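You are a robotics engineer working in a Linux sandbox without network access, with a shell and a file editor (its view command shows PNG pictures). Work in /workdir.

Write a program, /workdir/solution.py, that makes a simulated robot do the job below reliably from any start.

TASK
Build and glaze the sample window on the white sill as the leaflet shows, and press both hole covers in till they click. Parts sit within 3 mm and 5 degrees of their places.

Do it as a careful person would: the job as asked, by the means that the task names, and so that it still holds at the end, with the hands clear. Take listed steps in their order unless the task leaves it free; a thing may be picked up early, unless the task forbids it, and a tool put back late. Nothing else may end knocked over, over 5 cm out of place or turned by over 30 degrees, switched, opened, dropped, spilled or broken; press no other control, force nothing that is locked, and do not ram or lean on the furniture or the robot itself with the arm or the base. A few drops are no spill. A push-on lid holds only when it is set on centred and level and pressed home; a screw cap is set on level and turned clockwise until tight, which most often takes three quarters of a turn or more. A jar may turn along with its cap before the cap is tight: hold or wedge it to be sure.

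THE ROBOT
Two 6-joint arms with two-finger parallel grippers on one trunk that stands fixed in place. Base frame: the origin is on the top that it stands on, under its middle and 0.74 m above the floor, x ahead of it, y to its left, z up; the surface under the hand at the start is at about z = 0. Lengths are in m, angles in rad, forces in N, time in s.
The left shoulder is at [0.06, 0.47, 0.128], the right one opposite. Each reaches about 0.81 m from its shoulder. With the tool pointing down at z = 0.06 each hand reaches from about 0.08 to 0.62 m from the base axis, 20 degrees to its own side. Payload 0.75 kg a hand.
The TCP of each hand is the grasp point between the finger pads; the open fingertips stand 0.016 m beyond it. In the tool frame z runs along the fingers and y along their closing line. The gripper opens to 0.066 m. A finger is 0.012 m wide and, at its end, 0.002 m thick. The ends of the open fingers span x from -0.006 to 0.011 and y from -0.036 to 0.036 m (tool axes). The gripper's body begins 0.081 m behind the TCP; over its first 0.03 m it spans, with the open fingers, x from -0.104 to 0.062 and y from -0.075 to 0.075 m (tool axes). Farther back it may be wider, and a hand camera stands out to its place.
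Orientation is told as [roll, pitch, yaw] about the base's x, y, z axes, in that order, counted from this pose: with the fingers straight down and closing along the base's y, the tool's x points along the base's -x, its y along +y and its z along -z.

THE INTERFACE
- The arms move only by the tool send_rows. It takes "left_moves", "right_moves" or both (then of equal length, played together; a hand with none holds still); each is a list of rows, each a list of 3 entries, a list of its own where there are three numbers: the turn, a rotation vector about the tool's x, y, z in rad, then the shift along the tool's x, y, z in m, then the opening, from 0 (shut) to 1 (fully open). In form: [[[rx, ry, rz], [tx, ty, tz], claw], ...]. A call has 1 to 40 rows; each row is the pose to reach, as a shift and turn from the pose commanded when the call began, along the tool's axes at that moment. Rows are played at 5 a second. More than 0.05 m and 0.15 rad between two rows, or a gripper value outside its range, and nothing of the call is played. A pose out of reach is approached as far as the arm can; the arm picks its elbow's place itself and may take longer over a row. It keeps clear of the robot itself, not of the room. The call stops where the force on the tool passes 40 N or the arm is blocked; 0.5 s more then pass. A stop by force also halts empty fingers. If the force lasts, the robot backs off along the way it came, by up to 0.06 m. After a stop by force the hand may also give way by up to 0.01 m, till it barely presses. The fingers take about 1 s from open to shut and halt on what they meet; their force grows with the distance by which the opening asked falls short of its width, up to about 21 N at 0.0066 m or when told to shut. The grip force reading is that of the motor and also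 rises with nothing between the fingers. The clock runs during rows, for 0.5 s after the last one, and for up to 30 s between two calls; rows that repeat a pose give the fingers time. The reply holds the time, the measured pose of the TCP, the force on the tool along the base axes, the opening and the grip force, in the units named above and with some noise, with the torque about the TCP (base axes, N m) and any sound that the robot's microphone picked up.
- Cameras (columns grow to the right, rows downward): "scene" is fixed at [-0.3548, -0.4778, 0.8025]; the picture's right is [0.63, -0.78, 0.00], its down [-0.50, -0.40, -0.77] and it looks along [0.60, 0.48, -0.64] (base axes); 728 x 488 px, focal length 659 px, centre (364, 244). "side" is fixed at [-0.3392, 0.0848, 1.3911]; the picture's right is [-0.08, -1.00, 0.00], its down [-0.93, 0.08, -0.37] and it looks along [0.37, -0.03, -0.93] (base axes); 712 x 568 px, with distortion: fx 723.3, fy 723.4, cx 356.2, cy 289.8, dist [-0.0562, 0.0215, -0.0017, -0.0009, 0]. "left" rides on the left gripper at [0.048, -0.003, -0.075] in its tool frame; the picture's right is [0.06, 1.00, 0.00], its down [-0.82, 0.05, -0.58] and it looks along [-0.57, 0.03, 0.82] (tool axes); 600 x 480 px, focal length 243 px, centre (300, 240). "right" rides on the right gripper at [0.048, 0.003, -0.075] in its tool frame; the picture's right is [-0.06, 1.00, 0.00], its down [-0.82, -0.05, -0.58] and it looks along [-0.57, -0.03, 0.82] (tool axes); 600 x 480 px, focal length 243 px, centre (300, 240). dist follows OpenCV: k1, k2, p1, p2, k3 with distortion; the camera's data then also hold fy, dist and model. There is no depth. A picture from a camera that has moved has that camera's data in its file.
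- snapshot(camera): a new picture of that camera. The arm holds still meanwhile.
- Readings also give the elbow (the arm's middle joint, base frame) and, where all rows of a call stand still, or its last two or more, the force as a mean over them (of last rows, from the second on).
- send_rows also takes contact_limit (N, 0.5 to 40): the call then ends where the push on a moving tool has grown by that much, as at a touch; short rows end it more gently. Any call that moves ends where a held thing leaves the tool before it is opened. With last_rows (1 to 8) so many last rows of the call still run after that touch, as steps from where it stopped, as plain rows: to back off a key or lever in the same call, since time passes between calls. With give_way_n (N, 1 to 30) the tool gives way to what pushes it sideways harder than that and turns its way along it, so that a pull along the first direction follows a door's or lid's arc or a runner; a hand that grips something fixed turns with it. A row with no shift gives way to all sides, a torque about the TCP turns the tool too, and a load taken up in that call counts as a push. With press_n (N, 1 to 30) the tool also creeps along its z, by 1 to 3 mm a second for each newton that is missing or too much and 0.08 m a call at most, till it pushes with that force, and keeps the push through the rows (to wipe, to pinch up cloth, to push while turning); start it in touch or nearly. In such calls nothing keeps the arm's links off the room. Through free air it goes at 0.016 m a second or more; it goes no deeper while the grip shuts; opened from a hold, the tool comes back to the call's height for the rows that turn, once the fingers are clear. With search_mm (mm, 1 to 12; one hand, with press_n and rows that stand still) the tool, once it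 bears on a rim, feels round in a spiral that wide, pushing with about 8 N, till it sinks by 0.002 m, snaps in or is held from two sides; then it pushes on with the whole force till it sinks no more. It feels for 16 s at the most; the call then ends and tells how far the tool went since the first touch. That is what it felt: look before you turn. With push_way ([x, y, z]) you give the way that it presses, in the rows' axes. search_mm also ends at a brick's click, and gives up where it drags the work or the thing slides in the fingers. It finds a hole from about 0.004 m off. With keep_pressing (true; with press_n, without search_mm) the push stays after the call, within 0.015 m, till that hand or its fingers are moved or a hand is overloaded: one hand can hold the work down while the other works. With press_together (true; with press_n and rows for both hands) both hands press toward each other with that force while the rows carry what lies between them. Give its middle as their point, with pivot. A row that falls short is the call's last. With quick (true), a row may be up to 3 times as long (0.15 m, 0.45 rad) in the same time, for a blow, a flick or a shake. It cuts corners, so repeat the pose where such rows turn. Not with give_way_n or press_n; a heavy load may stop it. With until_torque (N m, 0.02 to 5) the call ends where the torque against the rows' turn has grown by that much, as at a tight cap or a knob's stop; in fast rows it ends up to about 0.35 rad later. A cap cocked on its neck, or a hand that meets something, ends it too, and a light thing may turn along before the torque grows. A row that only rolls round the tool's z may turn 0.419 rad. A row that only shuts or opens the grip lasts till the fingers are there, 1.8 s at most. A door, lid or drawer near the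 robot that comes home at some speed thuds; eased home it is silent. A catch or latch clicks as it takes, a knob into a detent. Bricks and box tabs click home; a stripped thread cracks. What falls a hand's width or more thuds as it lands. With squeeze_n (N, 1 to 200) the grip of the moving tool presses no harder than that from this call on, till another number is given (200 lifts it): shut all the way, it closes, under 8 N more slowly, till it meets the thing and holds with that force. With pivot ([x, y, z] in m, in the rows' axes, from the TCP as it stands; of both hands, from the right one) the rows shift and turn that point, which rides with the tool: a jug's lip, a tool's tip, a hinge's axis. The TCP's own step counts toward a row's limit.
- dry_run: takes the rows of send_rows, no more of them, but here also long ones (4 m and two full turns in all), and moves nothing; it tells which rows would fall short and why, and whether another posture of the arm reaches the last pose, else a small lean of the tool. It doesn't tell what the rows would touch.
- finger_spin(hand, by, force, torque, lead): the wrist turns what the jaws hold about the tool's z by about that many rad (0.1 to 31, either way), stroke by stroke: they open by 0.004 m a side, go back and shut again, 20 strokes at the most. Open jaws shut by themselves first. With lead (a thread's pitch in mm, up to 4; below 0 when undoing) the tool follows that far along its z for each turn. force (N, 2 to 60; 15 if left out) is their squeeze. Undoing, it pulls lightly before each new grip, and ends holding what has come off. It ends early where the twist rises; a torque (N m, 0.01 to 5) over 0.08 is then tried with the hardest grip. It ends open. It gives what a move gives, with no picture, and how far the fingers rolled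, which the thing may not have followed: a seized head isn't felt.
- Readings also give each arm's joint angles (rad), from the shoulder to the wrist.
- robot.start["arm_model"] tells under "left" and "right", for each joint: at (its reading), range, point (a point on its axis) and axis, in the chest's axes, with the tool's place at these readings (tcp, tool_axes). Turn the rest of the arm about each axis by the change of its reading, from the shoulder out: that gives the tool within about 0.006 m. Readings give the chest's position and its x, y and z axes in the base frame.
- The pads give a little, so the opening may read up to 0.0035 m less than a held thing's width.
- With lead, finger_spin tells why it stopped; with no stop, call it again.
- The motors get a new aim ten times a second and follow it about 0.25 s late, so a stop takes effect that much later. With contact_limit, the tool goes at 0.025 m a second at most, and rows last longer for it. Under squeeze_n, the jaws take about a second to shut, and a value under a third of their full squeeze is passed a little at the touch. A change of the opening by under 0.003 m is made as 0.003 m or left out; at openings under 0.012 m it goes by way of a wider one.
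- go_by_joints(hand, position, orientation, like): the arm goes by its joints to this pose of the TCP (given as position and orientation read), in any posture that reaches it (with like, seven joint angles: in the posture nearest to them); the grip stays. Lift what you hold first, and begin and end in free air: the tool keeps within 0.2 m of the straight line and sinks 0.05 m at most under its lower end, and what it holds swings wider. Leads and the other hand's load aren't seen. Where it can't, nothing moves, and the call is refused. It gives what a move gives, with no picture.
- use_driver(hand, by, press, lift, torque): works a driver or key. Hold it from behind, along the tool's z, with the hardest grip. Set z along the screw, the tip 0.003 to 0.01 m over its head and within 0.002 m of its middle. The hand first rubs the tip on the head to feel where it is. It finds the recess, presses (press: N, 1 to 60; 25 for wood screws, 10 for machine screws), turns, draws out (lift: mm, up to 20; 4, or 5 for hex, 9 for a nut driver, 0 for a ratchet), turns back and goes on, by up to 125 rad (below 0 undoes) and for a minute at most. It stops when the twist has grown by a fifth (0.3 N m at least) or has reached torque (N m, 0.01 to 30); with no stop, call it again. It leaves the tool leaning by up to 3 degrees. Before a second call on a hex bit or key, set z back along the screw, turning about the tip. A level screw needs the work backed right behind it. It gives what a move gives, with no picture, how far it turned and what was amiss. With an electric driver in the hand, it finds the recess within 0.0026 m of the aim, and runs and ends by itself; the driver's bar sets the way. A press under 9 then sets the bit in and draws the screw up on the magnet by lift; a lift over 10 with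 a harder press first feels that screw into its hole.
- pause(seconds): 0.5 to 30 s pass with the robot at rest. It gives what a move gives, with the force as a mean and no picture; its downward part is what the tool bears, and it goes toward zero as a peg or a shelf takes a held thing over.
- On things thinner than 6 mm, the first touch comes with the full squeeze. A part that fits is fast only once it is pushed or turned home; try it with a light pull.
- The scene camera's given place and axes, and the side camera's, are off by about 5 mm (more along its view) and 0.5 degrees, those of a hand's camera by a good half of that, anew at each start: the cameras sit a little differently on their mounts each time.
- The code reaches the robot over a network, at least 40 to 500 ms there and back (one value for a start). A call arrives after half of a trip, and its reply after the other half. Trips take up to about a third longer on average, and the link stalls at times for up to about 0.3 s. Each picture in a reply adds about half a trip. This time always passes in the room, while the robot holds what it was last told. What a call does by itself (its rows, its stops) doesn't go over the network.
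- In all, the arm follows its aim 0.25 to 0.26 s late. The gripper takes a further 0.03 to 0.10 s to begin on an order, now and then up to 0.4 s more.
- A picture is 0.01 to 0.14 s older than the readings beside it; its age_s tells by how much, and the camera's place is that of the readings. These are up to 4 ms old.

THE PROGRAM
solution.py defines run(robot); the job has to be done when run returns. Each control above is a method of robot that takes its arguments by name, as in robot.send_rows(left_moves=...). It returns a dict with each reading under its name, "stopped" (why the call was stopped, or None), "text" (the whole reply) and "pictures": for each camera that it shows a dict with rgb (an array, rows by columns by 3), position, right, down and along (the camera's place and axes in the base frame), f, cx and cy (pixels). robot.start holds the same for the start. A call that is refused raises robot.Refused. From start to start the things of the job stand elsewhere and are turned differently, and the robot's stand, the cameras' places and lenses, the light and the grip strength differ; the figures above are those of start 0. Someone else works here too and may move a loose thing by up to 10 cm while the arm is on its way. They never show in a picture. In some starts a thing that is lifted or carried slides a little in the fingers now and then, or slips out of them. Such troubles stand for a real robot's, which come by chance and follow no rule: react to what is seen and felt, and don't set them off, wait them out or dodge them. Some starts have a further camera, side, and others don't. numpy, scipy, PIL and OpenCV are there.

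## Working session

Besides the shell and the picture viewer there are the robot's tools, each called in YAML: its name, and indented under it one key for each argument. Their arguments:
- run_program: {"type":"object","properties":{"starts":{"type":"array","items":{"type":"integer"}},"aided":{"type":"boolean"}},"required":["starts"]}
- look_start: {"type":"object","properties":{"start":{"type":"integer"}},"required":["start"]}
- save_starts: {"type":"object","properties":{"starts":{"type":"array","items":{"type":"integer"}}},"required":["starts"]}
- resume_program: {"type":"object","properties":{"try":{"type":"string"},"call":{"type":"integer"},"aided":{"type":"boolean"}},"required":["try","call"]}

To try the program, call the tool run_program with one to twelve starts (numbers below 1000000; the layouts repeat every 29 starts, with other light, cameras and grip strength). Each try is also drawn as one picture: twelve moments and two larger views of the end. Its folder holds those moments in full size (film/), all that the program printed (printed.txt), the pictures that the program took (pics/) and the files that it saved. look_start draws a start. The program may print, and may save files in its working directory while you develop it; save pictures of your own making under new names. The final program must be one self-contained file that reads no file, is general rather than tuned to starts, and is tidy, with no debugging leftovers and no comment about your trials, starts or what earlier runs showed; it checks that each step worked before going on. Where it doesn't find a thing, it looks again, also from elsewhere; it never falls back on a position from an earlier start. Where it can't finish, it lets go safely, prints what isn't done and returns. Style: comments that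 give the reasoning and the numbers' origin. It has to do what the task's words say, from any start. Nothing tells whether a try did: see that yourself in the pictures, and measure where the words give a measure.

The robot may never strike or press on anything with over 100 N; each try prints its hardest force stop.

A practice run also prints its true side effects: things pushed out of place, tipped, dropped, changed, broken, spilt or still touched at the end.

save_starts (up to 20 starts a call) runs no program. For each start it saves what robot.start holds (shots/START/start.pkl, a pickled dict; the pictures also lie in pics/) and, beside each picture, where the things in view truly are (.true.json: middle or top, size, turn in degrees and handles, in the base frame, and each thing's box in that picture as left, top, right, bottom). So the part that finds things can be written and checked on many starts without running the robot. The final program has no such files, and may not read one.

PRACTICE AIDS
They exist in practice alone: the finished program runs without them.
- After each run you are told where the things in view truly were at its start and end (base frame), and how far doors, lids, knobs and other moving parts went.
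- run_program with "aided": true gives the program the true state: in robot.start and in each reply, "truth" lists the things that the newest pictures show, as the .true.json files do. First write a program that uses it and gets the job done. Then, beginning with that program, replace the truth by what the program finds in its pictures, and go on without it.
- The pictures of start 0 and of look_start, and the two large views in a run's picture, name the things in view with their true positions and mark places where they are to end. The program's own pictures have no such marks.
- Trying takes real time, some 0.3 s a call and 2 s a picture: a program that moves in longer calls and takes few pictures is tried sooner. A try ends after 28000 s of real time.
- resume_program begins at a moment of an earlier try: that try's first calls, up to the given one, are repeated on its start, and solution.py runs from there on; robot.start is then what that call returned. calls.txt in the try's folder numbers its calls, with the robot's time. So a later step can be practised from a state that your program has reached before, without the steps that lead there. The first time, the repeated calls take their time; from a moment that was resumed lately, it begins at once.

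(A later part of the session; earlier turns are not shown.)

```bash
cd /workdir; cat src/50_room.py src/60_calib.py src/70_survey.py
```

```text
# ---------------------------------------------------------------------------
# What stands where, and how the hands get past it
# ---------------------------------------------------------------------------

# Boxes round the hand in the tool frame, from its outline as the other hand's camera sees it.
# For a finger, y counts outward from its pad.
FINGER_BOXES = np.array([box(-3, 9.5, 0, 2.5, 12, 16.5), box(-6, 11, 0, 4.5, 6, 12), box(-9, 13, 0, 8, 0, 6),
                         box(-13, 15, 0, 13, -12, 0), box(-19, 19, 1, 19, -25, -12),
                         box(-29, 28, 3, 27, -73, -25)]) * MM
# The fingers' slide, the lump on its back, the camera and the wrist, each with 3 mm to spare.
BODY_BOXES = np.array([box(-33, 28, 0, 78, -108, -73), box(-110, -33, 0, 26, -142, -92),
                       box(28, 65, 0, 13, -97, -70), box(-45, 42, 0, 45, -230, -108)]) * MM
TRAVEL_FLOOR = 0.125        # over the tallest loose part, which someone may have moved unseen
SIGHT = np.array([-0.21, 0, 0.978])     # from the camera, the middle of what the fingers leave free


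def hand_boxes(gap):
    """The half of the hand at y > 0; the other half mirrors it."""
    return np.vstack([FINGER_BOXES + np.array([0, gap / 2, 0])[:, None], BODY_BOXES])


def box_corners(boxes):
    return np.array([corner for b in boxes for corner in itertools.product(*b)])


def box_distance(points, boxes):
    """For stacks of points (.. x n x 3): the least distance to the boxes, below 0 inside."""
    least = np.full(points.shape[:-2], np.inf)
    if points.shape[-2]:
        for bounds in boxes:
            out = np.abs(points - bounds.mean(1)) - (bounds[:, 1] - bounds[:, 0]) / 2
            least = np.minimum(least, (norm(np.maximum(out, 0)) + np.minimum(out.max(-1), 0)).min(-1))
    return least


def near_points(points, centres, radius):
    """Those points that lie within the box round the centres, widened by radius."""
    centres = centres.reshape(-1, 3)
    return points[((points > centres.min(0) - radius) & (points < centres.max(0) + radius)).all(1)]


def hand_clearance(tools, gap, points):
    """For a stack of tool poses: how far the hand is from the points."""
    out = np.empty(len(tools))
    for first in range(0, len(tools), 8):
        some = tools[first:first + 8]
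        local = apply(inverse(some), near_points(points, apply(some, [-0.015, 0, -0.11]), 0.17))
        local[..., 1] = np.abs(local[..., 1])
        out[first:first + 8] = box_distance(local, hand_boxes(gap))
    return out


def hand_corners(tools, gap):
    corners = box_corners(hand_boxes(gap))
    return apply(tools, np.vstack([corners, corners * [1, -1, 1]]))


def hand_height(tools, gap):
    return hand_corners(tools, gap)[..., 2].min(-1)


def part_clearance(shape, poses, points):
    """For a stack of a part's poses: how far it is from the points."""
    points = near_points(points, apply(poses, shape.corners), 0.04)
    return box_distance(apply(inverse(poses), points), shape.bulk)


class Thing:
    """A shape at a pose (None while it is not known)."""

    def __init__(self, shape, pose=None, fixed=False):
        self.shape, self.pose, self.fixed = shape, pose, fixed
        self.in_hand = None     # its pose in the tool's frame, while it is held


class Room:
    def __init__(self, robot):
        self.link = Link(robot)
        self.arms = [Arm(self.link, 'left'), Arm(self.link, 'right')]
        self.things = [Thing(STAND, np.eye(4), fixed=True)]

    def other(self, arm):
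        return self.arms[arm is self.arms[0]]

    def blockers(self, *but):
        return [(t.shape, t.pose) for t in self.things
                if t.pose is not None and t.in_hand is None and t not in but]

    def obstacles(self, *but):
        return np.vstack([apply(pose, shape.skin) for shape, pose in self.blockers(*but)])

    def arm_points(self, arm):
        """Points on an arm's hand, on what it holds and on its forearm."""
        elbow, _, tool = arm_frames(arm.shoulder, arm.joints())
        half = np.vstack([box_skin(b, 0.025) for b in hand_boxes(arm.gap)])
        forearm = box_skin(np.array(box(-40, 40, -40, 40, -40, 300)) * MM, 0.03)
        points = [apply(tool, half), apply(tool, half * [1, -1, 1]),
                  apply(elbow @ turn(1, arm.joints()[2]), forearm)]
        if arm.holding:
            points.append(apply(tool @ arm.holding.in_hand, arm.holding.shape.skin))
        return np.vstack(points)

    def lowest(self, arm, tools):
        """The height of the lowest corner of the hand and of what it holds."""
        height = hand_height(tools, arm.opening)
        if arm.holding:
            held = apply(tools @ arm.holding.in_hand, arm.holding.shape.corners)
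            height = np.minimum(height, held[..., 2].min(-1))
        return height

    def from_walls(self, tools):
        """Walls stand behind the table and to its right, well beyond the outermost thing on it."""
        places = np.array([pose[:2, 3] for _, pose in self.blockers()])
        back, right = max(0.72, places[:, 0].max() + 0.13), min(-0.61, places[:, 1].min() - 0.13)
        corners = hand_corners(tools, FULL_GAP)
        return np.minimum(back - corners[..., 0].max(-1), corners[..., 1].min(-1) - right)

    def clearance(self, arm, joints, points, gap=None):
        """For a stack of joint angles: the least room round the hand, its load and the forearm.
        With a gap, for the bare hand opened that far, and leaving the table aside."""
        elbows, wrists, tools = arm_frames(arm.shoulder, joints)
        if gap is None:
            room = np.minimum(hand_clearance(tools, max(arm.gap, arm.opening), points), self.lowest(arm, tools))
        else:
            room = hand_clearance(tools, gap, points)
        room = np.minimum(room, self.from_walls(tools))
        tall = points[points[:, 2] > min(wrists[:, 2, 3].min(), elbows[:, 2, 3].min()) - 0.07][::3]
        tall = tall[norm(tall[:, :2] - arm.shoulder[:2]) > 0.21]     # not the arm's own foot
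        forearm = np.array([box(-35, 35, -35, 35, -300, 0)]) * MM
        room = np.minimum(room, box_distance(apply(inverse(wrists), tall), forearm))
        if arm.holding and gap is None:
            room = np.minimum(room, part_clearance(arm.holding.shape, tools @ arm.holding.in_hand, points))
        return room

    def rise(self, arm, q, floor):
        """Joints that take the hand straight up till nothing of it is under floor; where the
        arm is too short for that, it draws in toward its shoulder."""
        tool, path = forward(arm.shoulder, q), [q]
        climb_by = floor - self.lowest(arm, tool)
        for up in np.linspace(0, climb_by, int(max(climb_by, 0) / 0.025 + 1.9))[1:]:
            wrist = apply(shift(z=up) @ tool, [0, 0, -HAND_LENGTH]) - arm.shoulder
            spare = np.sqrt(max(0.588 ** 2 - wrist[2] ** 2, 0.01)) / norm(wrist[:2])
            q = arm.solve(shift(*(wrist[:2] * min(spare - 1, 0)), up) @ tool)
            if not np.isnan(q).any():
                path.append(np.clip(q, JOINT_LOW, JOINT_HIGH))
        return path

    def routes(self, arm, start, goal):
        """Ways from start to goal, the shorter ones first."""
        ends = forward(arm.shoulder, np.array([start, goal]))
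        if norm(ends[0, :2, 3] - ends[1, :2, 3]) < 0.09 or self.lowest(arm, ends).min() > TRAVEL_FLOOR:
            yield [start, goal]
        for drawn_in in (False, True):
            for floor in TRAVEL_FLOOR + np.array([0.005, 0.04, 0.075, 0.11, 0.16]):
                up, down = self.rise(arm, start, floor), self.rise(arm, goal, floor)[::-1]
                if not drawn_in:
                    yield up + down
                    continue
                # Shoulder and elbow of a posture 0.35 m out and high over everything.
                for share in (0.5, 0.0, 1.0):
                    a, b = up[-1].copy(), down[0].copy()
                    a[1:5] = b[1:5] = [-0.15, 1.35, 0, 1.94]
                    if share != 0.5:
                        a[5] = b[5] = a[5] * share + b[5] * (1 - share)
                    yield up + [a, b] + down

    def route(self, arm, goal):
        """The first route that keeps a wide margin, else a narrow one. The margin shrinks
        toward ends that are tight themselves."""
        points = np.vstack([self.obstacles(), self.arm_points(self.other(arm))])
        start, narrow = arm.joints(), None
        tight = self.clearance(arm, np.array([start, goal]), points)
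        for vias in self.routes(arm, start, goal):
            path = np.vstack([np.linspace(a, b, int(np.abs(b - a).max() / 0.04) + 2)
                              for a, b in zip(vias, vias[1:])])
            gone = np.r_[0, np.cumsum(np.abs(np.diff(path, axis=0)).max(1))] * 0.4
            near_ends = np.minimum(tight[0] + 0.1 * gone, tight[1] + 0.1 * (gone[-1] - gone)) - 0.003
            room = self.clearance(arm, path, points)
            if (room >= np.minimum(near_ends, 0.018)).all():
                return vias[1:]
            if narrow is None and (room >= np.minimum(near_ends - 0.002, 0.006)).all():
                narrow = vias[1:]
        return narrow

    def travel(self, arm, goal):
        """Take the hand to these joint angles."""
        route = self.route(arm, goal)
        if route is None:
            raise Trouble(f'no free way for the {arm.side} hand')
        stopped = arm.follow(route)
        if stopped:
            raise Trouble(stopped)

    def park(self, arm):
        """Out of the other arm's way, high over its own side of the table."""
        side = np.sign(arm.shoulder[1])
        goal = arm.solve(shift(0.34, side * 0.45, 0.29) @ TOOL_DOWN)
        if np.abs(arm.joints() - goal)[:3].max() > 0.1:
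            self.travel(arm, goal)

    def viewpoints(self, arm, target, distance, yaw=None, pitch=0.0, but=()):
        """Joint angles from which the camera sees target, the best first. The hand leans
        away from its shoulder as far as it must to reach."""
        out = np.append(target[:2] - arm.shoulder[:2], 0)
        out /= norm(out)
        yaws, leans = grid(np.arange(-180, 180, 15) * DEG, np.arange(0, 61, 10) * DEG)
        tools = (from_twist(np.outer(leans, [0, 0, 0, out[1], -out[0], 0]))
                 @ turn(2, yaws) @ turn(1, pitch) @ TOOL_DOWN)
        tools[:, :3, 3] = target - tools[:, :3, :3] @ (arm.mount[:3, 3] + distance * SIGHT)
        joints = arm.solve(tools)
        if yaw is None:
            cost = 0.15 * np.abs(joints - arm.joints()).sum(1)
        else:
            cost = np.abs((yaws - yaw + np.pi) % (2 * np.pi) - np.pi)
        cost = cost + 1.5 * leans + 2 * np.maximum(0.7 - joints[:, 2], 0)
        points = np.vstack([self.obstacles(), self.arm_points(self.other(arm))])
        blockers = self.blockers(*but)
        for i in sorted(np.flatnonzero(in_range(joints)), key=lambda k: cost[k]):
            eye = apply(tools[i], arm.mount[:3, 3])
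            if (not blocked(target[None], eye, blockers)[0]
                    and self.clearance(arm, joints[i:i + 1], points)[0] > 0.022):
                yield joints[i]

    def look_at(self, arm, target, distance, floor=0.0, **wishes):
        """A picture of target from that distance, or None if the hand can't get there."""
        views = (q for q in self.viewpoints(arm, np.asarray(target, float), distance, **wishes)
                 if self.lowest(arm, forward(arm.shoulder, q)) > floor)
        for q in itertools.islice(views, 4):
            if self.route(arm, q) is not None:
                self.travel(arm, q)
                return arm.look()
        return None


# ---------------------------------------------------------------------------
# Calibration: the clamped sill is the gauge for both arms
# ---------------------------------------------------------------------------

# How far the true joints may be off the read ones (rad): 2 to 6 degrees at the tool in all.
OFFSET_SIGMA = np.array([0.015, 0.012, 0.015, 0.035, 0.035, 0.05])
# What no calibration explains: the play of the joints, seen 0.12 m before the camera.
PLAY_SIGMA = np.array([0.3 * MM] * 3 + [0.002] * 3)


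def flat_search(views, shape, xs, ys, yaws, spread):
    """The pose on the table that fits the colours best, and its mean score."""
    backs = [inverse(view.pose) for view in views]

    def score(tries):
        poses = flat_pose(*tries.T)
        return sum(colour_score(view, shape, back @ poses) for view, back in zip(views, backs)) / len(views)

    tries = np.stack(grid(xs, ys, yaws), 1)
    scores = np.concatenate([score(part) for part in np.array_split(tries, len(tries) // 2000 + 1)])
    best, merit = climb(score, tries[scores.argmax()], spread, rounds=5, count=150)
    return flat_pose(*best), merit


def twist_carrier(pose):
    """Takes a twist about pose into the frame in which pose is given."""
    out = np.zeros((6, 6))
    out[:3, :3] = out[3:, 3:] = pose[:3, :3]
    out[:3, 3:] = np.cross(pose[:3, 3], pose[:3, :3].T).T
    return out


class Calibration:
    """Finds the sill's pose, each arm's joint offsets and each camera's mount together."""

    def __init__(self, arms, jig):
        self.arms, self.jig = arms, jig
        self.first_guess = jig.pose
        self.fingers = {}           # side: the mount as the fingers show it
        self.sightings = []         # arm, read joints, the sill's pose in the camera, weights

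    def see_fingers(self, view):
        fit, side = fit_mount(view, MOUNTS[view.arm.side]), view.arm.side
        if side not in self.fingers or fit.support > self.fingers[side].support + 0.02:
            self.fingers[side] = fit
            view.arm.mount = fit.pose
            view.mask_fingers()

    def see_sill(self, view, blockers=()):
        """Add a picture of the sill; tells whether it could be used."""
        arm, jig = view.arm, self.jig.pose
        known = sum(sighting[0] is arm for sighting in self.sightings)
        camera = view.pose
        if known < 3:
            # The arm may still be degrees off: bring the colours to fit first.
            keep = ~hidden(JIG.marks, apply(inverse(jig), camera[:3, 3]), JIG.solids)

            def cameras(tries):
                return (shift(*tries[:, 6:].T) @ forward(arm.shoulder, view.joints + arm.offsets + tries[:, :6])
                        @ arm.mount)

            best, _ = climb(lambda tries: colour_score(view, JIG, inverse(cameras(tries)) @ jig, keep),
                            np.zeros(9), np.r_[OFFSET_SIGMA, 0.01, 0.01, 0.002], rounds=12, count=400)
            camera = cameras(best[None])[0]
        fits = [fit_edges(JIG, jig, [(view, camera)], jig, [0.01] * 3 + [0.05] * 3, reaches, blockers)
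                for reaches in ((12, 9, 7, 5, 3, 2, 2), (6, 5, 4, 3, 2, 2))]
        fit = max(fits, key=lambda f: f.found)
        if fit.support < 0.45 or fit.found < 100:
            return False
        carrier = twist_carrier(inverse(jig) @ camera @ shift(z=0.12))
        spread = 4 * np.linalg.inv(fit.information + np.eye(6)) + carrier @ np.diag(PLAY_SIGMA ** 2) @ carrier.T
        self.sightings.append((arm, view.joints, inverse(camera) @ fit.pose,
                               np.linalg.inv(np.linalg.cholesky(spread))))
        self.solve()
        return True

    def misses(self, x):
        """The weighted misses of all sightings (a row each) and of what was known before."""
        jig = self.first_guess @ shift(*x[:3]) @ turn(2, x[3])
        before = [x[:4] / [0.02, 0.02, 0.0005, 0.05]]
        rows = []
        for arm, (offsets, twist) in zip(self.arms, x[4:].reshape(2, 2, 6)):
            fingers = self.fingers[arm.side]
            before += [offsets / OFFSET_SIGMA, twist @ np.linalg.cholesky(fingers.information)]
            own = [sighting[1:] for sighting in self.sightings if sighting[0] is arm]
            if own:
                joints, seen, weights = map(np.array, zip(*own))
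                cameras = forward(arm.shoulder, joints + offsets) @ fingers.pose @ from_twist(twist)
                rows.append(np.einsum('nij,nj->ni', weights, to_twist(inverse(jig) @ cameras @ seen)))
        return np.vstack(rows), np.concatenate(before)

    def solve(self):
        x, trust = np.zeros(28), 1.0
        for step in range(6):
            def flat(at):
                rows, before = self.misses(at)
                return np.r_[(rows * trust).ravel(), before]

            here = flat(x)
            jacobian = np.array([(flat(x + 1e-6 * e) - here) / 1e-6 for e in np.eye(len(x))]).T
            x = x - np.linalg.lstsq(jacobian, here, rcond=None)[0]
            if step:    # a sighting that is far off the rest was a false fit
                trust = 1 / np.sqrt(1 + (norm(self.misses(x)[0])[:, None] / 5) ** 4)
        self.jig.pose = self.first_guess @ shift(*x[:3]) @ turn(2, x[3])
        for arm, (offsets, twist) in zip(self.arms, x[4:].reshape(2, 2, 6)):
            arm.offsets, arm.mount = offsets, self.fingers[arm.side].pose @ from_twist(twist)
        self.worst = norm(self.misses(x)[0])


# ---------------------------------------------------------------------------
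# Finding the things
# ---------------------------------------------------------------------------

class Survey:
    """Calibrates the arms and finds everything on the table."""

    def __init__(self, room):
        self.room = room
        self.views = []
        self.jig, self.leaflet = Thing(JIG, fixed=True), Thing(LEAFLET, fixed=True)
        room.things += [self.jig, self.leaflet]
        self.calibration = None

    def first_look(self):
        """The sill and the leaflet, roughly, from where the cameras are at the start."""
        room = self.room
        pictures = room.link.readings['pictures']
        hands = [View(pictures[arm.side], arm) for arm in room.arms]
        views = hands + [View(pictures[name]) for name in ('scene', 'side') if name in pictures]
        self.jig.pose, _ = flat_search(views, JIG, np.arange(0.16, 0.46, 0.008), np.arange(-0.25, 0.25, 0.012),
                                       np.arange(-3, 4) * 0.1, [0.005, 0.008, 0.05])
        self.calibration = Calibration(room.arms, self.jig)
        for view in hands:
            self.calibration.see_fingers(view)
        self.find_leaflet(views)

    def find_leaflet(self, views):
        self.leaflet.pose, _ = flat_search(views, LEAFLET, np.arange(0.33, 0.65, 0.01), np.arange(-0.3, 0.3, 0.02),
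                                           np.arange(-4, 5) * 0.08, [0.008, 0.015, 0.05])

    def calibrate(self, arm):
        side = np.sign(arm.shoulder[1])
        # Along the sill toward the arm, distance, yaw and pitch: the joints' offsets can only
        # be told apart from postures that differ in all of them.
        for along, distance, yaw, pitch in ((0.10, 0.25, 0, 0), (0.14, 0.22, -90, 20), (0.02, 0.2, -75, -20),
                                            (0.12, 0.2, 20, -25), (0.17, 0.19, 90, 0), (0.08, 0.21, 150, 15)):
            target = apply(self.jig.pose, [0, side * along, SILL_TOP * MM])
            for further in (0, 0.03, 0.06):
                view = self.room.look_at(arm, target, distance + further, TRAVEL_FLOOR, yaw=side * yaw * DEG,
                                         pitch=pitch * DEG, but=[self.jig])
                if view:
                    self.views.append(view)
                    self.calibration.see_fingers(view)
                    self.calibration.see_sill(view)
                    break

    def sweep(self, arm):
        """Pictures from high up that cover the arm's half of the table from two directions."""
        side = np.sign(arm.shoulder[1])
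        for x, y, yaw in ((0.1, 0.1, 120), (0.06, 0.27, 0), (0.25, 0.25, 0), (0.42, 0.15, -20), (0.52, 0.38, 0),
                          (0.36, 0.55, 60), (0.38, 0.36, -90)):
            view = self.room.look_at(arm, [x, side * y, 0], 0.34, TRAVEL_FLOOR, yaw=side * yaw * DEG)
            if view:
                self.views.append(view)

    def run(self):
        self.first_look()
        for arm in self.room.arms:
            self.room.park(self.room.other(arm))
            self.calibrate(arm)
            self.sweep(arm)
```

```bash
cd /workdir; cat src/80_plan.py src/85_places.py src/90_hands.py
```

```text
# ---------------------------------------------------------------------------
# Choosing how to carry a part
# ---------------------------------------------------------------------------

PAD = np.array([3.5, 0, 10]) * MM       # the middle of the pads' contact, in the tool frame
BACK_OFF = 0.045        # a grasp is begun and ended this far back along the fingers
SPARE = 0.014           # how much wider than a part the fingers open
X, Y, Z = np.eye(3)
SLIDE = np.stack(grid((-33, 28), (-78, -39, 0, 39, 78), (-108, -73)), 1) * MM


class Grasps:
    """The ways to hold a shape: tool poses in its frame, with their widths and costs.

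    A family is a closing line, the width along it, and places (mm) for the pads with a cost
    each. The hand may come from any side round the closing line, either way round."""

    def __init__(self, shape, *families):
        rows = []
        for line, width, places in families:
            first = np.cross(line, Z) if abs(line[2]) < 0.5 else X
            for angle, sign, (*place, cost) in itertools.product(np.arange(0, 360, 7.5) * DEG, (-1, 1), places):
                ahead = np.cos(angle) * first + np.sin(angle) * np.cross(line, first)
                tool = np.eye(4)
                tool[:3, :3] = np.stack([np.cross(sign * line, ahead), sign * line, ahead], 1)
                tool[:3, 3] = np.array(place) * MM - tool[:3, :3] @ PAD
                rows.append((tool, width * MM, cost))
        tools, widths, costs = map(np.array, zip(*rows))
        local = apply(inverse(tools), shape.skin)
        local[..., 1] = np.abs(local[..., 1])
        keep = box_distance(local, BODY_BOXES) > 0.003
        self.tools, self.widths, self.costs = tools[keep], widths[keep], costs[keep]


def post_grasps(shape):
    """Across the flat sides; over the grooves' lips only if the post lies on a flat side."""
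    middle, width = shape.middle[0] / MM, (shape.high[0] - shape.low[0]) / MM
    return Grasps(shape, (Y, 36, [(0, 0, 84, 0), (0, 0, 52, 1)]),
                  (X, width, [(middle, y, z, 2) for y in (-9, 9) for z in (52, 84)]))


GRASPS = {
    SPIGOT: Grasps(SPIGOT, (X, 16, [(0, y, z, 0.1 * abs(y)) for y in (-6, 0, 6) for z in (11, 35)]),
                   (Y, 28, [(x, 0, z, 0.25 * abs(x)) for x in (-4, 0, 4) for z in (11, 35)])),
    BLOCK: Grasps(BLOCK, (Y, 22, [(0, 0, 15, 0), (0, 0, 5, 1), (-7, 0, 10, 1), (7, 0, 10, 1)]),
                  (X, 26, [(0, y, z, 2) for y in (-7, 7) for z in (6, 12)])),
    STILE: post_grasps(STILE), MULLION: post_grasps(MULLION),
    RAIL: Grasps(RAIL, (Y, 36, [(0, 0, 27, 0)])),
    COVER: Grasps(COVER, *[(turn(2, a)[:3, 1], 21, [(0, 0, 15, 0)]) for a in np.arange(0, 180, 15) * DEG]),
}
for pane in (GREEN_PANE, BLUE_PANE):
    GRASPS[pane] = Grasps(pane, (Y, 5.5, [(x, 0, 86, 0.02 * abs(x)) for x in (-14, 0, 14)]))


class Stop:
    """Poses where a part could be taken or left, and what each grasp would cost there.

    rise is how far it has to go straight up to be free. costs[arm, pose, grasp] holds what
    reach and tilt tell at once; exact() adds the costly check against the things around."""

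    def __init__(self, room, thing, poses, rise, spare=SPARE, wanted=None):
        self.room, self.poses, self.rise, self.spare = room, np.array(poses), rise, spare
        self.grasps = GRASPS[thing.shape]
        self.points = room.obstacles(thing)
        self.known = {}
        self.costs = np.full((2, len(self.poses), len(self.grasps.tools)), np.inf)
        upright = self.poses[:, None, 2, :3] @ -self.grasps.tools[:, :3, 2].T
        for a, arm in enumerate(room.arms):
            i, k = np.nonzero((upright[:, 0] > np.cos(70 * DEG)) & (True if wanted is None else wanted[a]))
            tools = self.poses[i] @ self.grasps.tools[k]
            joints = arm.solve(self.way(tools))
            ok = in_range(joints).all(0)
            ok[ok] = hand_height(tools[ok], 0.03) > 1.5 * MM
            # The robot keeps the fingers' slide about 0.1 m off the arm's own upright axis.
            from_foot = norm(apply(tools, SLIDE)[..., :2] - arm.shoulder[:2]).min(-1)
            ok &= from_foot > 0.085
            # A nearly straight elbow and a joint near its stop both follow small steps poorly.
            cost = (np.arccos(np.minimum(upright[i, 0, k], 1)) ** 2 + 2 * np.maximum(0.85 - joints[..., 2].min(0), 0)
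                    + 2 * np.maximum(0.25 - np.minimum(joints - JOINT_LOW, JOINT_HIGH - joints).min((0, 2)), 0)
                    + ramp(from_foot, 0.115, 0.085))
            self.costs[a, i[ok], k[ok]] = cost[ok]

    def way(self, tools):
        return np.array([tools, tools @ shift(z=-BACK_OFF), shift(z=self.rise) @ tools])

    def exact(self, a, i, k):
        if (a, i, k) not in self.known:
            arm, ends = self.room.arms[a], self.way(self.poses[i] @ self.grasps.tools[k])
            tools = np.vstack([ends, (ends[0] + ends[1:]) / 2])
            room = self.room.clearance(arm, arm.solve(tools), self.points, self.grasps.widths[k] + self.spare)
            crowding = ramp(room, 0.02, 0).sum() * 0.3
            free = room.min() > -0.5 * MM
            inward = arm.shoulder[:2] - ends[0, :2, 3]
            if free and norm(inward) < 0.21:
                # Near its own foot the robot has a say. The aim leads the hand by some millimetres.
                free = arm.allowed(shift(*(inward / norm(inward) * 3 * MM), -3 * MM) @ ends[0])
            self.known[a, i, k] = self.costs[a, i, k] + crowding if free else np.inf
        return self.known[a, i, k]

    def usable(self, count):
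        """For each arm and grasp, the exact cost at its best pose; only the count cheapest
        of each arm are worked out, and the others read infinite."""
        out = np.full(self.costs.shape[::2], np.inf)
        for a in range(2):
            rough = self.costs[a].min(0) + self.grasps.costs
            for k in np.argsort(rough)[:np.isfinite(rough).sum()]:
                out[a, k] = min(self.exact(a, i, k) for i in np.flatnonzero(np.isfinite(self.costs[a, :, k])))
                if np.isfinite(out[a]).sum() >= count:
                    break
        return out


def cheapest(rough, exact, patience=150):
    """The index with the least exact cost, trying them by their rough cost, which is never more."""
    best, least = None, np.inf
    for flat in np.argsort(rough, axis=None)[:patience]:
        index = np.unravel_index(flat, rough.shape)
        if rough[index] >= least:
            break
        cost = exact(*index)
        if cost < least:
            best, least = index, cost
    return best, least


class Carry:
    """One arm takes the part with grasp and leaves it at pose; place is set if that is its seat."""

    def __init__(self, arm, grasp, width, pose, place=None):
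        self.arm, self.grasp, self.width, self.pose, self.place = arm, grasp, width, pose, place


class Planner:
    """The next carry that brings a part nearer to its place."""

    def __init__(self, room, thing, place, seat):
        self.room, self.thing, self.place = room, thing, place
        self.grasps = GRASPS[thing.shape]
        self.start = Stop(room, thing, [thing.pose], 0.035 if thing.shape in (GREEN_PANE, BLUE_PANE) else 0.015)
        self.goal = Stop(room, thing, seat @ place.turns, place.entry + 0.01, place.spare)

    def carry(self, a, k, pose, place=None):
        return Carry(self.room.arms[a], self.grasps.tools[k], self.grasps.widths[k], pose, place)

    def direct(self):
        start, goal, own = self.start, self.goal, self.grasps.costs
        best, cost = cheapest(start.costs + goal.costs + own,
                              lambda a, i, k: start.exact(a, 0, k) + goal.exact(a, i, k) + own[k])
        return best and self.carry(best[0], best[2], goal.poses[best[1]], self.place), cost

    def free_spots(self):
        """Places on the table with 0.06 m of room all round, where both arms can get."""
        spots = np.stack(grid(np.arange(0.09, 0.5, 0.03), np.arange(-0.3, 0.301, 0.03)), 1)
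        points = self.start.points[self.start.points[:, 2] < 0.2, :2]
        room = cKDTree(points).query(spots)[0]
        keep = room > 0.045
        return spots[keep], ramp(room[keep], 0.09, 0.045)

    def by_the_table(self):
        """Set the part down where the same or the other hand can take it as its place needs."""
        own = self.grasps.costs
        first, second = self.start.usable(14) + own, self.goal.usable(8) + own
        spots, crowded = self.free_spots()
        yaws = np.arange(0, 360, 30) * DEG
        poses = flat_pose(spots[:, None, 0], spots[:, None, 1], yaws).reshape(-1, 4, 4)
        rest = Stop(self.room, self.thing, poses, 0.015, wanted=np.isfinite(first) | np.isfinite(second))
        legs = [rest.costs + leg[:, None] for leg in (first, second)]
        extra = np.repeat(crowded, len(yaws))

        def leg(n, i):
            return cheapest(legs[n][:, i], lambda a, k: rest.exact(a, i, k) + (first, second)[n][a, k], 6)

        best, cost = cheapest(legs[0].min((0, 2)) + legs[1].min((0, 2)) + extra,
                              lambda i: leg(0, i)[1] + leg(1, i)[1] + extra[i], 60)
        return best and self.carry(*leg(0, best[0])[0], poses[best[0]]), cost

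    def choose(self):
        carry, cost = self.direct()
        if cost > 4:
            other, other_cost = self.by_the_table()
            if other_cost + 1.5 < cost:
                carry = other
        if carry is None:
            raise Trouble(f'no way to bring the {self.thing.shape.name} to its place')
        return carry


# ---------------------------------------------------------------------------
# The window, as the leaflet shows it
# ---------------------------------------------------------------------------

class Place:
    """Where a part belongs, in the sill's frame (mm).

    entry: how far over its seat it first meets what takes it. ways: how many turns about the
    upright leave it the same. spare: how much wider than the part the fingers may open there."""

    def __init__(self, name, shape, y, z, yaw, entry, ways=2, spare=12):
        self.name, self.shape, self.entry, self.spare = name, shape, entry * MM, spare * MM
        self.pose = shift(0, y * MM, z * MM) @ turn(2, yaw * DEG)
        self.turns = turn(2, np.arange(ways) * 2 * np.pi / ways)
        self.thing = None       # the part, once it is seated


def window():
    """The places in the leaflet's order. Left is the robot's left, toward +y."""
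    posts = {'left': SOCKET_Y, 'middle': 0, 'right': -SOCKET_Y}
    block_z = SILL_TOP - RECESS_DEPTH
    rail_z = SILL_TOP + POST_HEIGHT - RAIL_SHOULDER
    places = [Place(f'{side} spigot', SPIGOT, y, SILL_TOP - SOCKET_DEPTH, 90, SOCKET_DEPTH)
              for side, y in posts.items()]
    places += [Place(f'setting block {n + 1}', BLOCK, y, block_z, 90, RECESS_DEPTH, spare=3.5)
               for n, y in enumerate(reversed(RECESS_Y))]
    places += [Place(f'{side} stile', STILE, posts[side], SILL_TOP, yaw, 46 - SOCKET_DEPTH, ways=1)
               for side, yaw in (('left', -90), ('right', 90))]
    places.append(Place('mullion', MULLION, 0, SILL_TOP, 90, 46 - SOCKET_DEPTH))
    pane_z = block_z + 7.7
    places += [Place(shape.name, shape, y / 2, pane_z, 90, SILL_TOP + POST_HEIGHT - pane_z)
               for shape, y in ((GREEN_PANE, SOCKET_Y), (BLUE_PANE, -SOCKET_Y))]
    places.append(Place('head rail', RAIL, 0, rail_z, 90, RAIL_SHOULDER))
    places += [Place(f'{side} hole cover', COVER, posts[side], rail_z + RAIL_TOP - 10, 0, 10, ways=1)
               for side in ('left', 'right')]
    return places


# ---------------------------------------------------------------------------
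# Taking, carrying and seating parts
# ---------------------------------------------------------------------------

class Lost(Trouble):
    """The part is not where it was thought to be."""


def height_over(pose, other):
    return pose[2, 3] - other[2, 3]


class Hands:
    def __init__(self, room, jig, places):
        self.room, self.jig, self.places = room, jig, places

    def move(self, arm, goal, point=PAD, **options):
        stopped = arm.glide(goal, point, **options)
        if stopped:
            raise Trouble(stopped)

    def see_loose(self, view, thing, slack):
        """Correct a resting part's pose from a close picture."""
        frame = shift(*apply(thing.pose, thing.shape.middle))
        reaches = (12, 8, 6, 4, 3, 2) if slack > 3 * MM else (6, 4, 3, 2)
        fit = fit_edges(thing.shape, thing.pose, [(view, view.pose)], frame, [slack, slack, MM, 0.005, 0.005, 0.1],
                        reaches, self.room.blockers(thing))
        if fit.support < 0.45:
            raise Lost(f'the {thing.shape.name} is not where it was')
        thing.pose = fit.pose

    def see_held(self, view, thing):
        """Correct a part's pose in the hand. The pads leave it free only along their faces."""
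        tool = view.pose @ inverse(view.arm.mount)
        fit = fit_edges(thing.shape, tool @ thing.in_hand, [(view, view.pose)], tool @ shift(*PAD),
                        [3 * MM, 0.5 * MM, 3 * MM, 0.02, 0.08, 0.02], (10, 8, 6, 4, 3, 2))
        thing.in_hand = inverse(tool) @ fit.pose

    def see_window(self, view, near):
        """The sill's pose as this picture shows it, which cancels what the arm is off here."""
        built = joined([(JIG, np.eye(4))] + [(p.shape, p.pose) for p in self.places if p.thing])
        held = [(a.holding.shape, a.pose() @ a.holding.in_hand) for a in self.room.arms if a.holding]
        fit = fit_edges(built, self.jig.pose, [(view, view.pose)], shift(*near),
                        [3 * MM, 3 * MM, 2 * MM, 0.01, 0.01, 0.01], (8, 6, 4, 3, 2), held)
        if fit.support < 0.4:
            raise Trouble('the sill does not show as it should')
        return fit.pose

    def take(self, thing, carry):
        room, arm = self.room, carry.arm
        room.park(room.other(arm))
        arm.opening = carry.width + SPARE
        room.travel(arm, arm.solve(thing.pose @ carry.grasp @ shift(z=-BACK_OFF)))
        self.see_loose(arm.look(), thing, 6 * MM)
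        for back in (0.022, 0.008, 0.001):
            self.move(arm, thing.pose @ carry.grasp @ shift(z=-back))
        self.see_loose(arm.look(), thing, 2 * MM)
        arm.grip(0)
        if abs(arm.gap - carry.width + MM) > 2.5 * MM:
            raise Lost(f'the fingers did not close on the {thing.shape.name}')
        thing.in_hand, arm.holding = inverse(arm.pose()) @ thing.pose, thing
        self.move(arm, shift(z=0.035 if thing.shape in (GREEN_PANE, BLUE_PANE) else 0.015) @ arm.pose())

    def let_go(self, arm, spare):
        thing = arm.holding
        thing.pose = arm.pose() @ thing.in_hand
        arm.grip(arm.gap + MM + spare)
        arm.holding = thing.in_hand = None
        self.move(arm, arm.pose() @ shift(z=-0.015), pace=0.005)
        self.move(arm, arm.pose() @ shift(z=0.015 - BACK_OFF))

    def lower(self, arm, pose, height, **options):
        """Bring the held part's foot to that height over pose; tells how high it got."""
        held = arm.holding.in_hand
        self.move(arm, shift(z=height) @ pose @ inverse(held), held[:3, 3], **options)
        return height_over(arm.pose() @ held, pose)

    def set_down(self, thing, carry):
        arm = carry.arm
        self.room.travel(arm, arm.solve(shift(z=0.02) @ carry.pose @ carry.grasp))
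        self.see_held(arm.look(), thing)
        for height in (0.008, 0.003, -0.001):
            self.lower(arm, carry.pose, height, pace=0.004)
        self.let_go(arm, SPARE)
        self.see_loose(arm.look(), thing, 4 * MM)

    def seat(self, thing, carry):
        arm, place = carry.arm, carry.place
        self.room.travel(arm, arm.solve(shift(z=place.entry + 0.022) @ carry.pose @ inverse(thing.in_hand)))
        self.lower(arm, carry.pose, place.entry + 0.013)
        view = arm.look()
        self.see_held(view, thing)
        pose = self.see_window(view, apply(carry.pose, [0, 0, place.entry])) @ inverse(self.jig.pose) @ carry.pose
        for over in (0.008, 0.004, 0.002):
            self.lower(arm, pose, place.entry + over)
        for height in sorted({max(place.entry - 0.006, 0), min(0.004, max(place.entry - 0.006, 0)), -0.002})[::-1]:
            self.lower(arm, pose, height, pace=0.004)
        self.let_go(arm, place.spare)
        arm.look()
        thing.pose, thing.fixed, place.thing = carry.pose, True, thing
```

```bash
cd /workdir; cat dev.py spy.py x2.py x5.py show.sh p1.py; ls runs; ls runs/018_start0 | head -30; tail -5 runs/018_start0/calls.txt
```

```text
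import glob, os, pickle, signal, time, sys, numpy as np, cv2
np.set_printoptions(precision=2,suppress=True,linewidth=200)
def source(upto='99'):
    return ''.join(open(f).read() for f in sorted(glob.glob('/workdir/src/*.py')) if os.path.basename(f)[:2]<=upto)
def load(g,upto='99'):
    for f in sorted(glob.glob('/workdir/src/*.py')):
        if os.path.basename(f)[:2]<=upto: exec(compile(open(f).read(),f,'exec'),g)
class Refused(Exception): pass
class Still:
    Refused=Refused
    def __init__(s,start): s.start=start
def draw(g,view,camera,shape,pose,im=None,sc=1,col=(255,0,255),blockers=()):
    if im is None: im=cv2.resize(view.rgb[...,::-1],None,fx=sc,fy=sc,interpolation=cv2.INTER_CUBIC)
    _,uv,_=g['edge_samples'](view,camera,shape,pose,blockers,spacing=2.5/sc); q=((uv+.5)*sc-.5).round().astype(int); im[q[:,1],q[:,0]]=col
    return im
def build(upto='99'):
    open('/workdir/full.py','w').write(source(upto))
def pack(r):
    r=dict(r)
    if r.get('pictures'): r['pictures']={k:{**c,'rgb':cv2.imencode('.png',np.asarray(c['rgb']),[cv2.IMWRITE_PNG_COMPRESSION,1])[1]} for k,c in r['pictures'].items()}
    return r
def unpack(r):
    r=dict(r)
    if r.get('pictures'): r['pictures']={k:{**c,'rgb':cv2.imdecode(c['rgb'],1)} for k,c in r['pictures'].items()}
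    return r
def alarm(*a): raise End('dev alarm')
class Logged:
    def __init__(s,robot,n=0,limit=400,seconds=900):
        s.limit=limit; s.seconds=seconds; s.t0=time.time(); signal.signal(signal.SIGALRM,alarm); signal.alarm(int(seconds+900)); s.r=robot; s.start=robot.start; s.Refused=robot.Refused; s.f=open('log.pkl','wb'); s.n=n; s.put('start',{},robot.start); s.truth=robot.start.get('truth')
    def put(s,name,k,r): pickle.dump((name,k,pack(r)),s.f); s.f.flush()
    def __getattr__(s,name):
        if name.startswith('_'): raise AttributeError(name)
        def f(**k):
            s.n+=1
            if s.n>s.limit or time.time()-s.t0>s.seconds: raise End('dev limit: %d calls, %.0f s'%(s.n,time.time()-s.t0))
            try: r=getattr(s.r,name)(**k)
            except s.Refused as e: s.put(name,k,{'refused':str(e)}); raise
            s.put(name,k,r)
            if name=='snapshot': s.truth=r.get('truth')
            return r
        return f
def rundir(run): return glob.glob('/workdir/runs/%03d_*'%run)[0] if isinstance(run,int) else run
def readlog(run):
    out=[]; f=open(rundir(run)+'/log.pkl','rb')
    while True:
        try: out.append(pickle.load(f))
        except EOFError: return out
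class End(BaseException): pass
class Replay:
    Refused=Refused
    def __init__(s,run,n=0,stop=None):
        s.L=readlog(run); s.start=unpack(s.L[0][2]); s.n=n; s.stop=stop; s.truth=s.start.get('truth')
    def __getattr__(s,name):
        if name.startswith('_'): raise AttributeError(name)
        def f(**k):
            s.n+=1
            if s.n>=len(s.L) or s.n==s.stop: raise End('end of log at %d'%s.n)
            nm,kk,r=s.L[s.n]
            if nm!=name or set(k)!=set(kk): raise End('diverged at %d: %s %s for %s %s'%(s.n,name,list(k),nm,list(kk)))
            if 'refused' in r: raise Refused(r['refused'])
            if name=='snapshot': s.truth=r.get('truth')
            return unpack(r)
        return f
def save(obj,path,mod):
    class P(pickle.Pickler):
        def persistent_id(s,o):
            if isinstance(o,(Logged,Replay,Still)): return 'robot'
            if isinstance(o,mod.Shape): return 'shape:'+o.name
        def reducer_override(s,o):
            if isinstance(o,mod.View): o._classes=None
            return NotImplemented
    with open(path,'wb') as f: P(f).dump(obj)
def restore(path,robot,mod):
    shapes={v.name:v for v in vars(mod).values() if isinstance(v,mod.Shape)}
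    class U(pickle.Unpickler):
        def persistent_load(s,p): return robot if p=='robot' else shapes[p[6:]]
    return U(open(path,'rb')).load()
def stub(module):
    build(); open('/workdir/solution.py','w').write("import sys\nsys.path.insert(0,'/workdir')\nfrom %s import run\n"%module)
NAMES={'frame spigot':'SPIGOT','white window stile':'STILE','white window mullion':'MULLION','blue setting block':'BLOCK','green tinted pane':'GREEN_PANE','blue tinted pane':'BLUE_PANE','white head rail':'RAIL','black hole cover':'COVER'}
def truth(mod,things):
    out=[]
    for t in things:
        if t['name'] in NAMES:
            sh=getattr(mod,NAMES[t['name']]); out.append((sh,mod.shift(*t['centre'])@mod.turn(2,t['yaw']*mod.DEG)@mod.shift(*-sh.middle)))
    return out
# development prints and overlays, patched in from outside
import dev, full, numpy as np, cv2
from full import *
S=np.array([1e3]*3+[1/DEG]*3); G={'pics':True,'quiet':False}
def f1(v): return '['+' '.join('%.1f'%x for x in v)+']'
def install(robot):
    G['robot']=robot
    if G.get('on'): return
    G['on']=1
    glide=Arm.glide
    def g(s,goal,point=(0,0,0),*a,**k):
        z=apply(s.pose(),point)[2]; r=glide(s,goal,point,*a,**k)
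        print('  %d %s glide dz %.1f miss %s rot %s F %s %s %s'%(G['robot'].n,s.side[0],(apply(goal,point)[2]-z)*1e3,f1((apply(s.pose(),point)-apply(goal,point))*1e3),f1(to_twist(s.pose()@inverse(goal))[3:]/DEG),f1(s.reading('contact_force')),sound(s),r or '')); return r
    Arm.glide=g
    grip=Arm.grip
    def gr(s,*a,**k):
        p=apply(s.pose(),PAD); r=grip(s,*a,**k); print('  %d grip %.1f -> %.1f moved %s %s'%(G['robot'].n,s.opening*1e3,s.gap*1e3,f1((apply(s.pose(),PAD)-p)*1e3),sound(s))); return r
    Arm.grip=gr
    fe=full.fit_edges
    def f(shape,pose,sights,frame,*a,**k):
        r=fe(shape,pose,sights,frame,*a,**k)
        if not G['quiet']:
            print('  %d fit %s %.2f/%.0f %s'%(G['robot'].n,shape.name,r.support,r.found,f1(to_twist(inverse(frame)@r.pose@inverse(pose)@frame)*S)))
            if G['pics']:
                v,c=sights[0]; key=(G['robot'].n,id(v))
                if G.get('key')!=key: G['im']=None
                G['key']=key; G['im']=dev.draw(vars(full),v,c,shape,r.pose,G['im'],sc=2,blockers=a[2] if len(a)>2 else ()); cv2.imwrite('o%03d.jpg'%G['robot'].n,G['im'])
        return r
    full.fit_edges=f
def sound(arm):
    r=arm.link.readings; return ' '.join('%s=%s'%(k,r[k]) for k in r if 'sound' in k or 'heard' in k)
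def tell(jig,shape):
    for t in G['robot'].truth or []:
        if getattr(full,dev.NAMES.get(t['name'],'STAND')) is shape:
            p=apply(inverse(jig),t['centre'])
            if abs(p[0])<.03 and abs(p[1])<.2: print('  truth',t['centre'],'yaw',t['yaw'],'tilt',t['tilt'],t['foot_top_z'])
def pad():
    # keeps the tool's reply short
    print('.'*1500)
# physics experiment: pick things, show them to the other hand
import dev, full, time, tr
from full import *
PAD=np.array([3.5,0,10])*MM
def grasp(p,e,d):
    e=np.array(e,float); d=np.array(d,float); d/=norm(d); T=np.eye(4); T[:3,:3]=np.stack([np.cross(e,d),e,d],1); T[:3,3]=np.array(p)*MM-T[:3,:3]@PAD; return T
def setup(robot,k=0):
    robot=dev.Logged(robot); s=dev.restore(f'/workdir/runs/008_start{k}/survey.pkl',robot,full); room=s.room
    for sh,p in dev.truth(full,tr.things(k)): room.things.append(Thing(sh,p))
    s.leaflet.pose=flat_pose(0.47,0.071,0); s.views=[]
    return robot,s,room
def near(room,x,y): return min(room.things,key=lambda t:norm(t.pose[:2,3]-[x,y]))
def rep(arm,tag,goal=None,pt=PAD):
    m='' if goal is None else 'miss %s rot %s'%((apply(arm.pose(),pt)-apply(goal,pt))*1e3,to_twist(arm.pose()@inverse(goal))[3:]/DEG)
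    print(arm.link.robot.n,tag,m,'F',arm.reading('contact_force'),'gap',arm.gap,arm.link.readings['stopped'] or '')
def locate(room,t,v,slack=0.006):
    fr=shift(*apply(t.pose,t.shape.middle))
    f=fit_edges(t.shape,t.pose,[(v,v.pose)],fr,[slack,slack,1*MM,.005,.005,.1],(12,8,6,4,3,2),room.blockers(t))
    print('  locate',t.shape.name,'%.2f %.0f'%(f.support,f.found),to_twist(inverse(fr)@f.pose@inverse(t.pose)@fr)*[1e3,1e3,1e3,57,57,57]); t.pose=f.pose
    cv2.imwrite('o%03d.png'%room.link.robot.n,dev.draw(vars(full),v,v.pose,t.shape,t.pose,sc=2))
def inhand(room,arm,v):
    t=arm.holding; T=v.pose@inverse(arm.mount); fr=T@shift(*PAD)
    f=fit_edges(t.shape,T@t.in_hand,[(v,v.pose)],fr,[3*MM,.5*MM,3*MM,.02,.1,.02],(10,8,6,4,3,2))
    print('  inhand','%.2f %.0f'%(f.support,f.found),to_twist(inverse(fr)@f.pose@inverse(T@t.in_hand)@fr)*[1e3,1e3,1e3,57,57,57]); t.in_hand=inverse(T)@f.pose
    cv2.imwrite('o%03d.png'%room.link.robot.n,dev.draw(vars(full),v,v.pose,t.shape,f.pose,sc=2))
def pick(room,arm,t,G,w,lift=0.04):
    arm.opening=min(w*MM+0.024,FULL_GAP)
    room.travel(arm,arm.solve(t.pose@G@shift(z=-0.05)))
    locate(room,t,arm.look())
    for b in (0.025,0.008,0):
        g=t.pose@G@shift(z=-b); arm.glide(g,PAD); rep(arm,'down',g)
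    locate(room,t,arm.look())
    t.in_hand=inverse(arm.pose())@t.pose
    arm.grip(0); rep(arm,'shut',g); arm.holding=t
    g=shift(z=lift)@arm.pose(); r=arm.glide(g,PAD); rep(arm,'lift',g)
    if r: print(room.link.readings['text'])
    inhand(room,arm,arm.look())
def best(room,arm,t,Gs):
    Gs=[G for G in Gs if in_range(arm.solve(t.pose@G)) and in_range(arm.solve(t.pose@G@shift(z=-0.05)))]
    return min(Gs,key=lambda G:abs(arm.solve(t.pose@G)[5]))
def put_back(room,arm,t):
    G=inverse(t.in_hand); room.travel(arm,arm.solve(shift(z=.03)@t.pose@G))
    for b in (0.012,0.004,0):
        g=shift(z=b)@t.pose@G; arm.glide(g,PAD); rep(arm,'put',g)
    arm.grip(arm.gap+0.015); arm.holding=None; t.in_hand=None
    arm.glide(arm.pose()@shift(z=-.05)); locate(room,t,arm.look())
def show(room,arm,t):
    # hold it level toward the other hand
    o=room.other(arm); sg=np.sign(arm.shoulder[1])
    T=shift(0.25,0,0.30)@turn(0,-sg*60*DEG)@turn(2,sg*90*DEG)@TOOL_DOWN
    room.travel(arm,arm.solve(T)); c=apply(arm.pose()@t.in_hand,t.shape.middle)
    for tilt,d in((75,.12),(55,.12),(90,.12)):
        U=turn(0,sg*tilt*DEG)@turn(2,sg*90*DEG)@TOOL_DOWN; U[:3,3]=c-U[:3,:3]@(o.mount[:3,3]+d*SIGHT)
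        q=o.solve(U); print('show',q)
        if in_range(q):
            try: room.travel(o,q); o.look()
            except Trouble as e: print(e)
    room.park(o)
def run(robot):
    robot,s,room=setup(robot); L,R=room.arms
    t=near(room,.271,-.403)
    G=best(room,R,t,[grasp((0,0,15),(np.cos(a),np.sin(a),0),(0,0,-1)) for a in np.arange(12)*30*DEG])
    pick(room,R,t,G,21); show(room,R,t); put_back(room,R,t); room.park(R)
    t=near(room,.186,.384)
    G=best(room,L,t,[grasp((0,0,15),(0,e,0),(0,0,-1)) for e in(-1,1)])
    pick(room,L,t,G,22); show(room,L,t); put_back(room,L,t)
import spy,os,sys,traceback
from x2 import *
FROM='/workdir/runs/012_start0/s065.pkl'; UPTO=10
def run(robot):
    try: go(robot)
    finally: sys.stdout.flush()
def go(robot):
    if FROM is None:
        robot,s,room=setup(robot); room.things.append(Thing(RACK,flat_pose(.351,.415,0),True)); places=window(); hands=Hands(room,s.jig,places)
    else:
        robot=dev.Logged(robot); s,hands=dev.restore(FROM,robot,full); room=s.room; places=hands.places
        for a,b in zip(places,window()):
            if a.thing: a.thing.pose=s.jig.pose@b.pose
            b.thing=a.thing; a.__dict__.update(b.__dict__)
    spy.install(robot)
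    for n,pl in enumerate(places[:UPTO]):
        t=pl.thing or max([t for t in room.things if t.shape is pl.shape and not t.fixed],key=lambda t:t.pose[1,3])
        for tries in range(5):
            if pl.thing: break
            cy=Planner(room,t,pl,s.jig.pose@pl.pose).choose()
            print(pl.name,cy.arm.side,'tilt %.0f'%(np.sign(cy.grasp[2,0])*np.arccos(-(cy.pose@cy.grasp)[2,2].clip(-1,1))/DEG),'w',cy.width,'direct' if cy.place else cy.pose[:2,3])
            try: hands.take(t,cy); (hands.seat if cy.place else hands.set_down)(t,cy); spy.tell(s.jig.pose,t.shape)
            except Trouble as e:
                print('TROUBLE',e); arm=cy.arm; arm.holding=t.in_hand=None; arm.opening=.05
                arm.glide(shift(z=.05)@arm.pose()); room.link.call('snapshot',camera='side'); print([(x['centre'],x['yaw'],x['tilt']) for x in robot.truth if dev.NAMES.get(x['name']) and getattr(full,dev.NAMES[x['name']]) is t.shape])
                c=[p for sh,p in dev.truth(full,robot.truth) if sh is t.shape and all(norm((o.pose-p)[:2,3])>.015 for o in room.things if o is not t and o.shape is sh)]
                if len(c)!=1 or abs(c[0][2,3])>.002: return
                t.pose=c[0]
            dev.save((s,hands),'s%03d.pkl'%robot.n,full)
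        if not pl.thing: return
#!/bin/bash
# compact view of a run's prints
cut -c1-150 /workdir/runs/$(printf %03d $1)_*/printed.txt | sed 's/ F \[[^ ]* [^ ]* / F[/; s/glide //; s/ rot \[[^]]*\]//' | sed -n "${2:-1},${3:-150}p"
# planner on all layouts with true poses
import dev,full,tr,time,sys
from full import *
def world(k):
    room=Room(dev.Still(tr.start(k))); s=Survey(room); s.first_look()
    for t in tr.things(k):
        if t['name']=='leaflet': s.leaflet.pose=shift(*t['centre'][:2])@turn(2,(t['yaw']+90)*DEG)@shift(-.0965)
    for sh,p in dev.truth(full,tr.things(k)): room.things.append(Thing(sh,p))
    g=[t for t in room.things if t.shape is GREEN_PANE]
    if g: room.things.append(Thing(RACK,flat_pose(g[0].pose[0,3]+.03,g[0].pose[1,3],0),True))
    return room,s
if __name__=='__main__':
  print({k.name:len(v.tools) for k,v in GRASPS.items()})
  for k in map(int,sys.argv[1:]):
    room,s=world(k); t0=time.time(); out=[]
    for pl in window():
        c=[t for t in room.things if t.shape is pl.shape and not t.fixed]
        if not c: out.append('missing'); continue
        t=max(c,key=lambda t:t.pose[1,3]); seat=s.jig.pose@pl.pose; o=''
        for n in range(3):
            try: cy=Planner(room,t,pl,seat).choose()
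            except Trouble as e: o+='FAIL'; break
            o+='%s%d'%(cy.arm.side[0].upper(),np.sign(cy.grasp[2,0])*np.arccos(-(cy.pose@cy.grasp)[2,2].clip(-1,1))/DEG+.01); t.pose=cy.pose
            if cy.place: break
            o+='>'
        t.pose=seat; t.fixed=True; out.append(o)
    print(k,'%.0fs'%(time.time()-t0),' '.join(out),flush=True)
003_start11
004_start0
005_start0
006_start0
007_start0
008_start0
008_start1
008_start12
008_start20
008_start27
008_start9
009_start0
010_start0
011_start0
012_start0
013_start0
014_start0
015_start0
016_start0
017_start0
018_start0
calls.txt
film
film.png
log.pkl
o032.jpg
o036.jpg
o042.jpg
o054.jpg
o058.jpg
o065.jpg
o077.jpg
o081.jpg
o087.jpg
o100.jpg
o104.jpg
o110.jpg
o126.jpg
o130.jpg
pics
printed.txt
s052.pkl
s075.pkl
s097.pkl
s120.pkl
s124.pkl
solution.py
251 430.7 s send_rows
252 431.9 s send_rows
253 434.6 s send_rows
254 436.3 s send_rows
255 436.6 s snapshot
```

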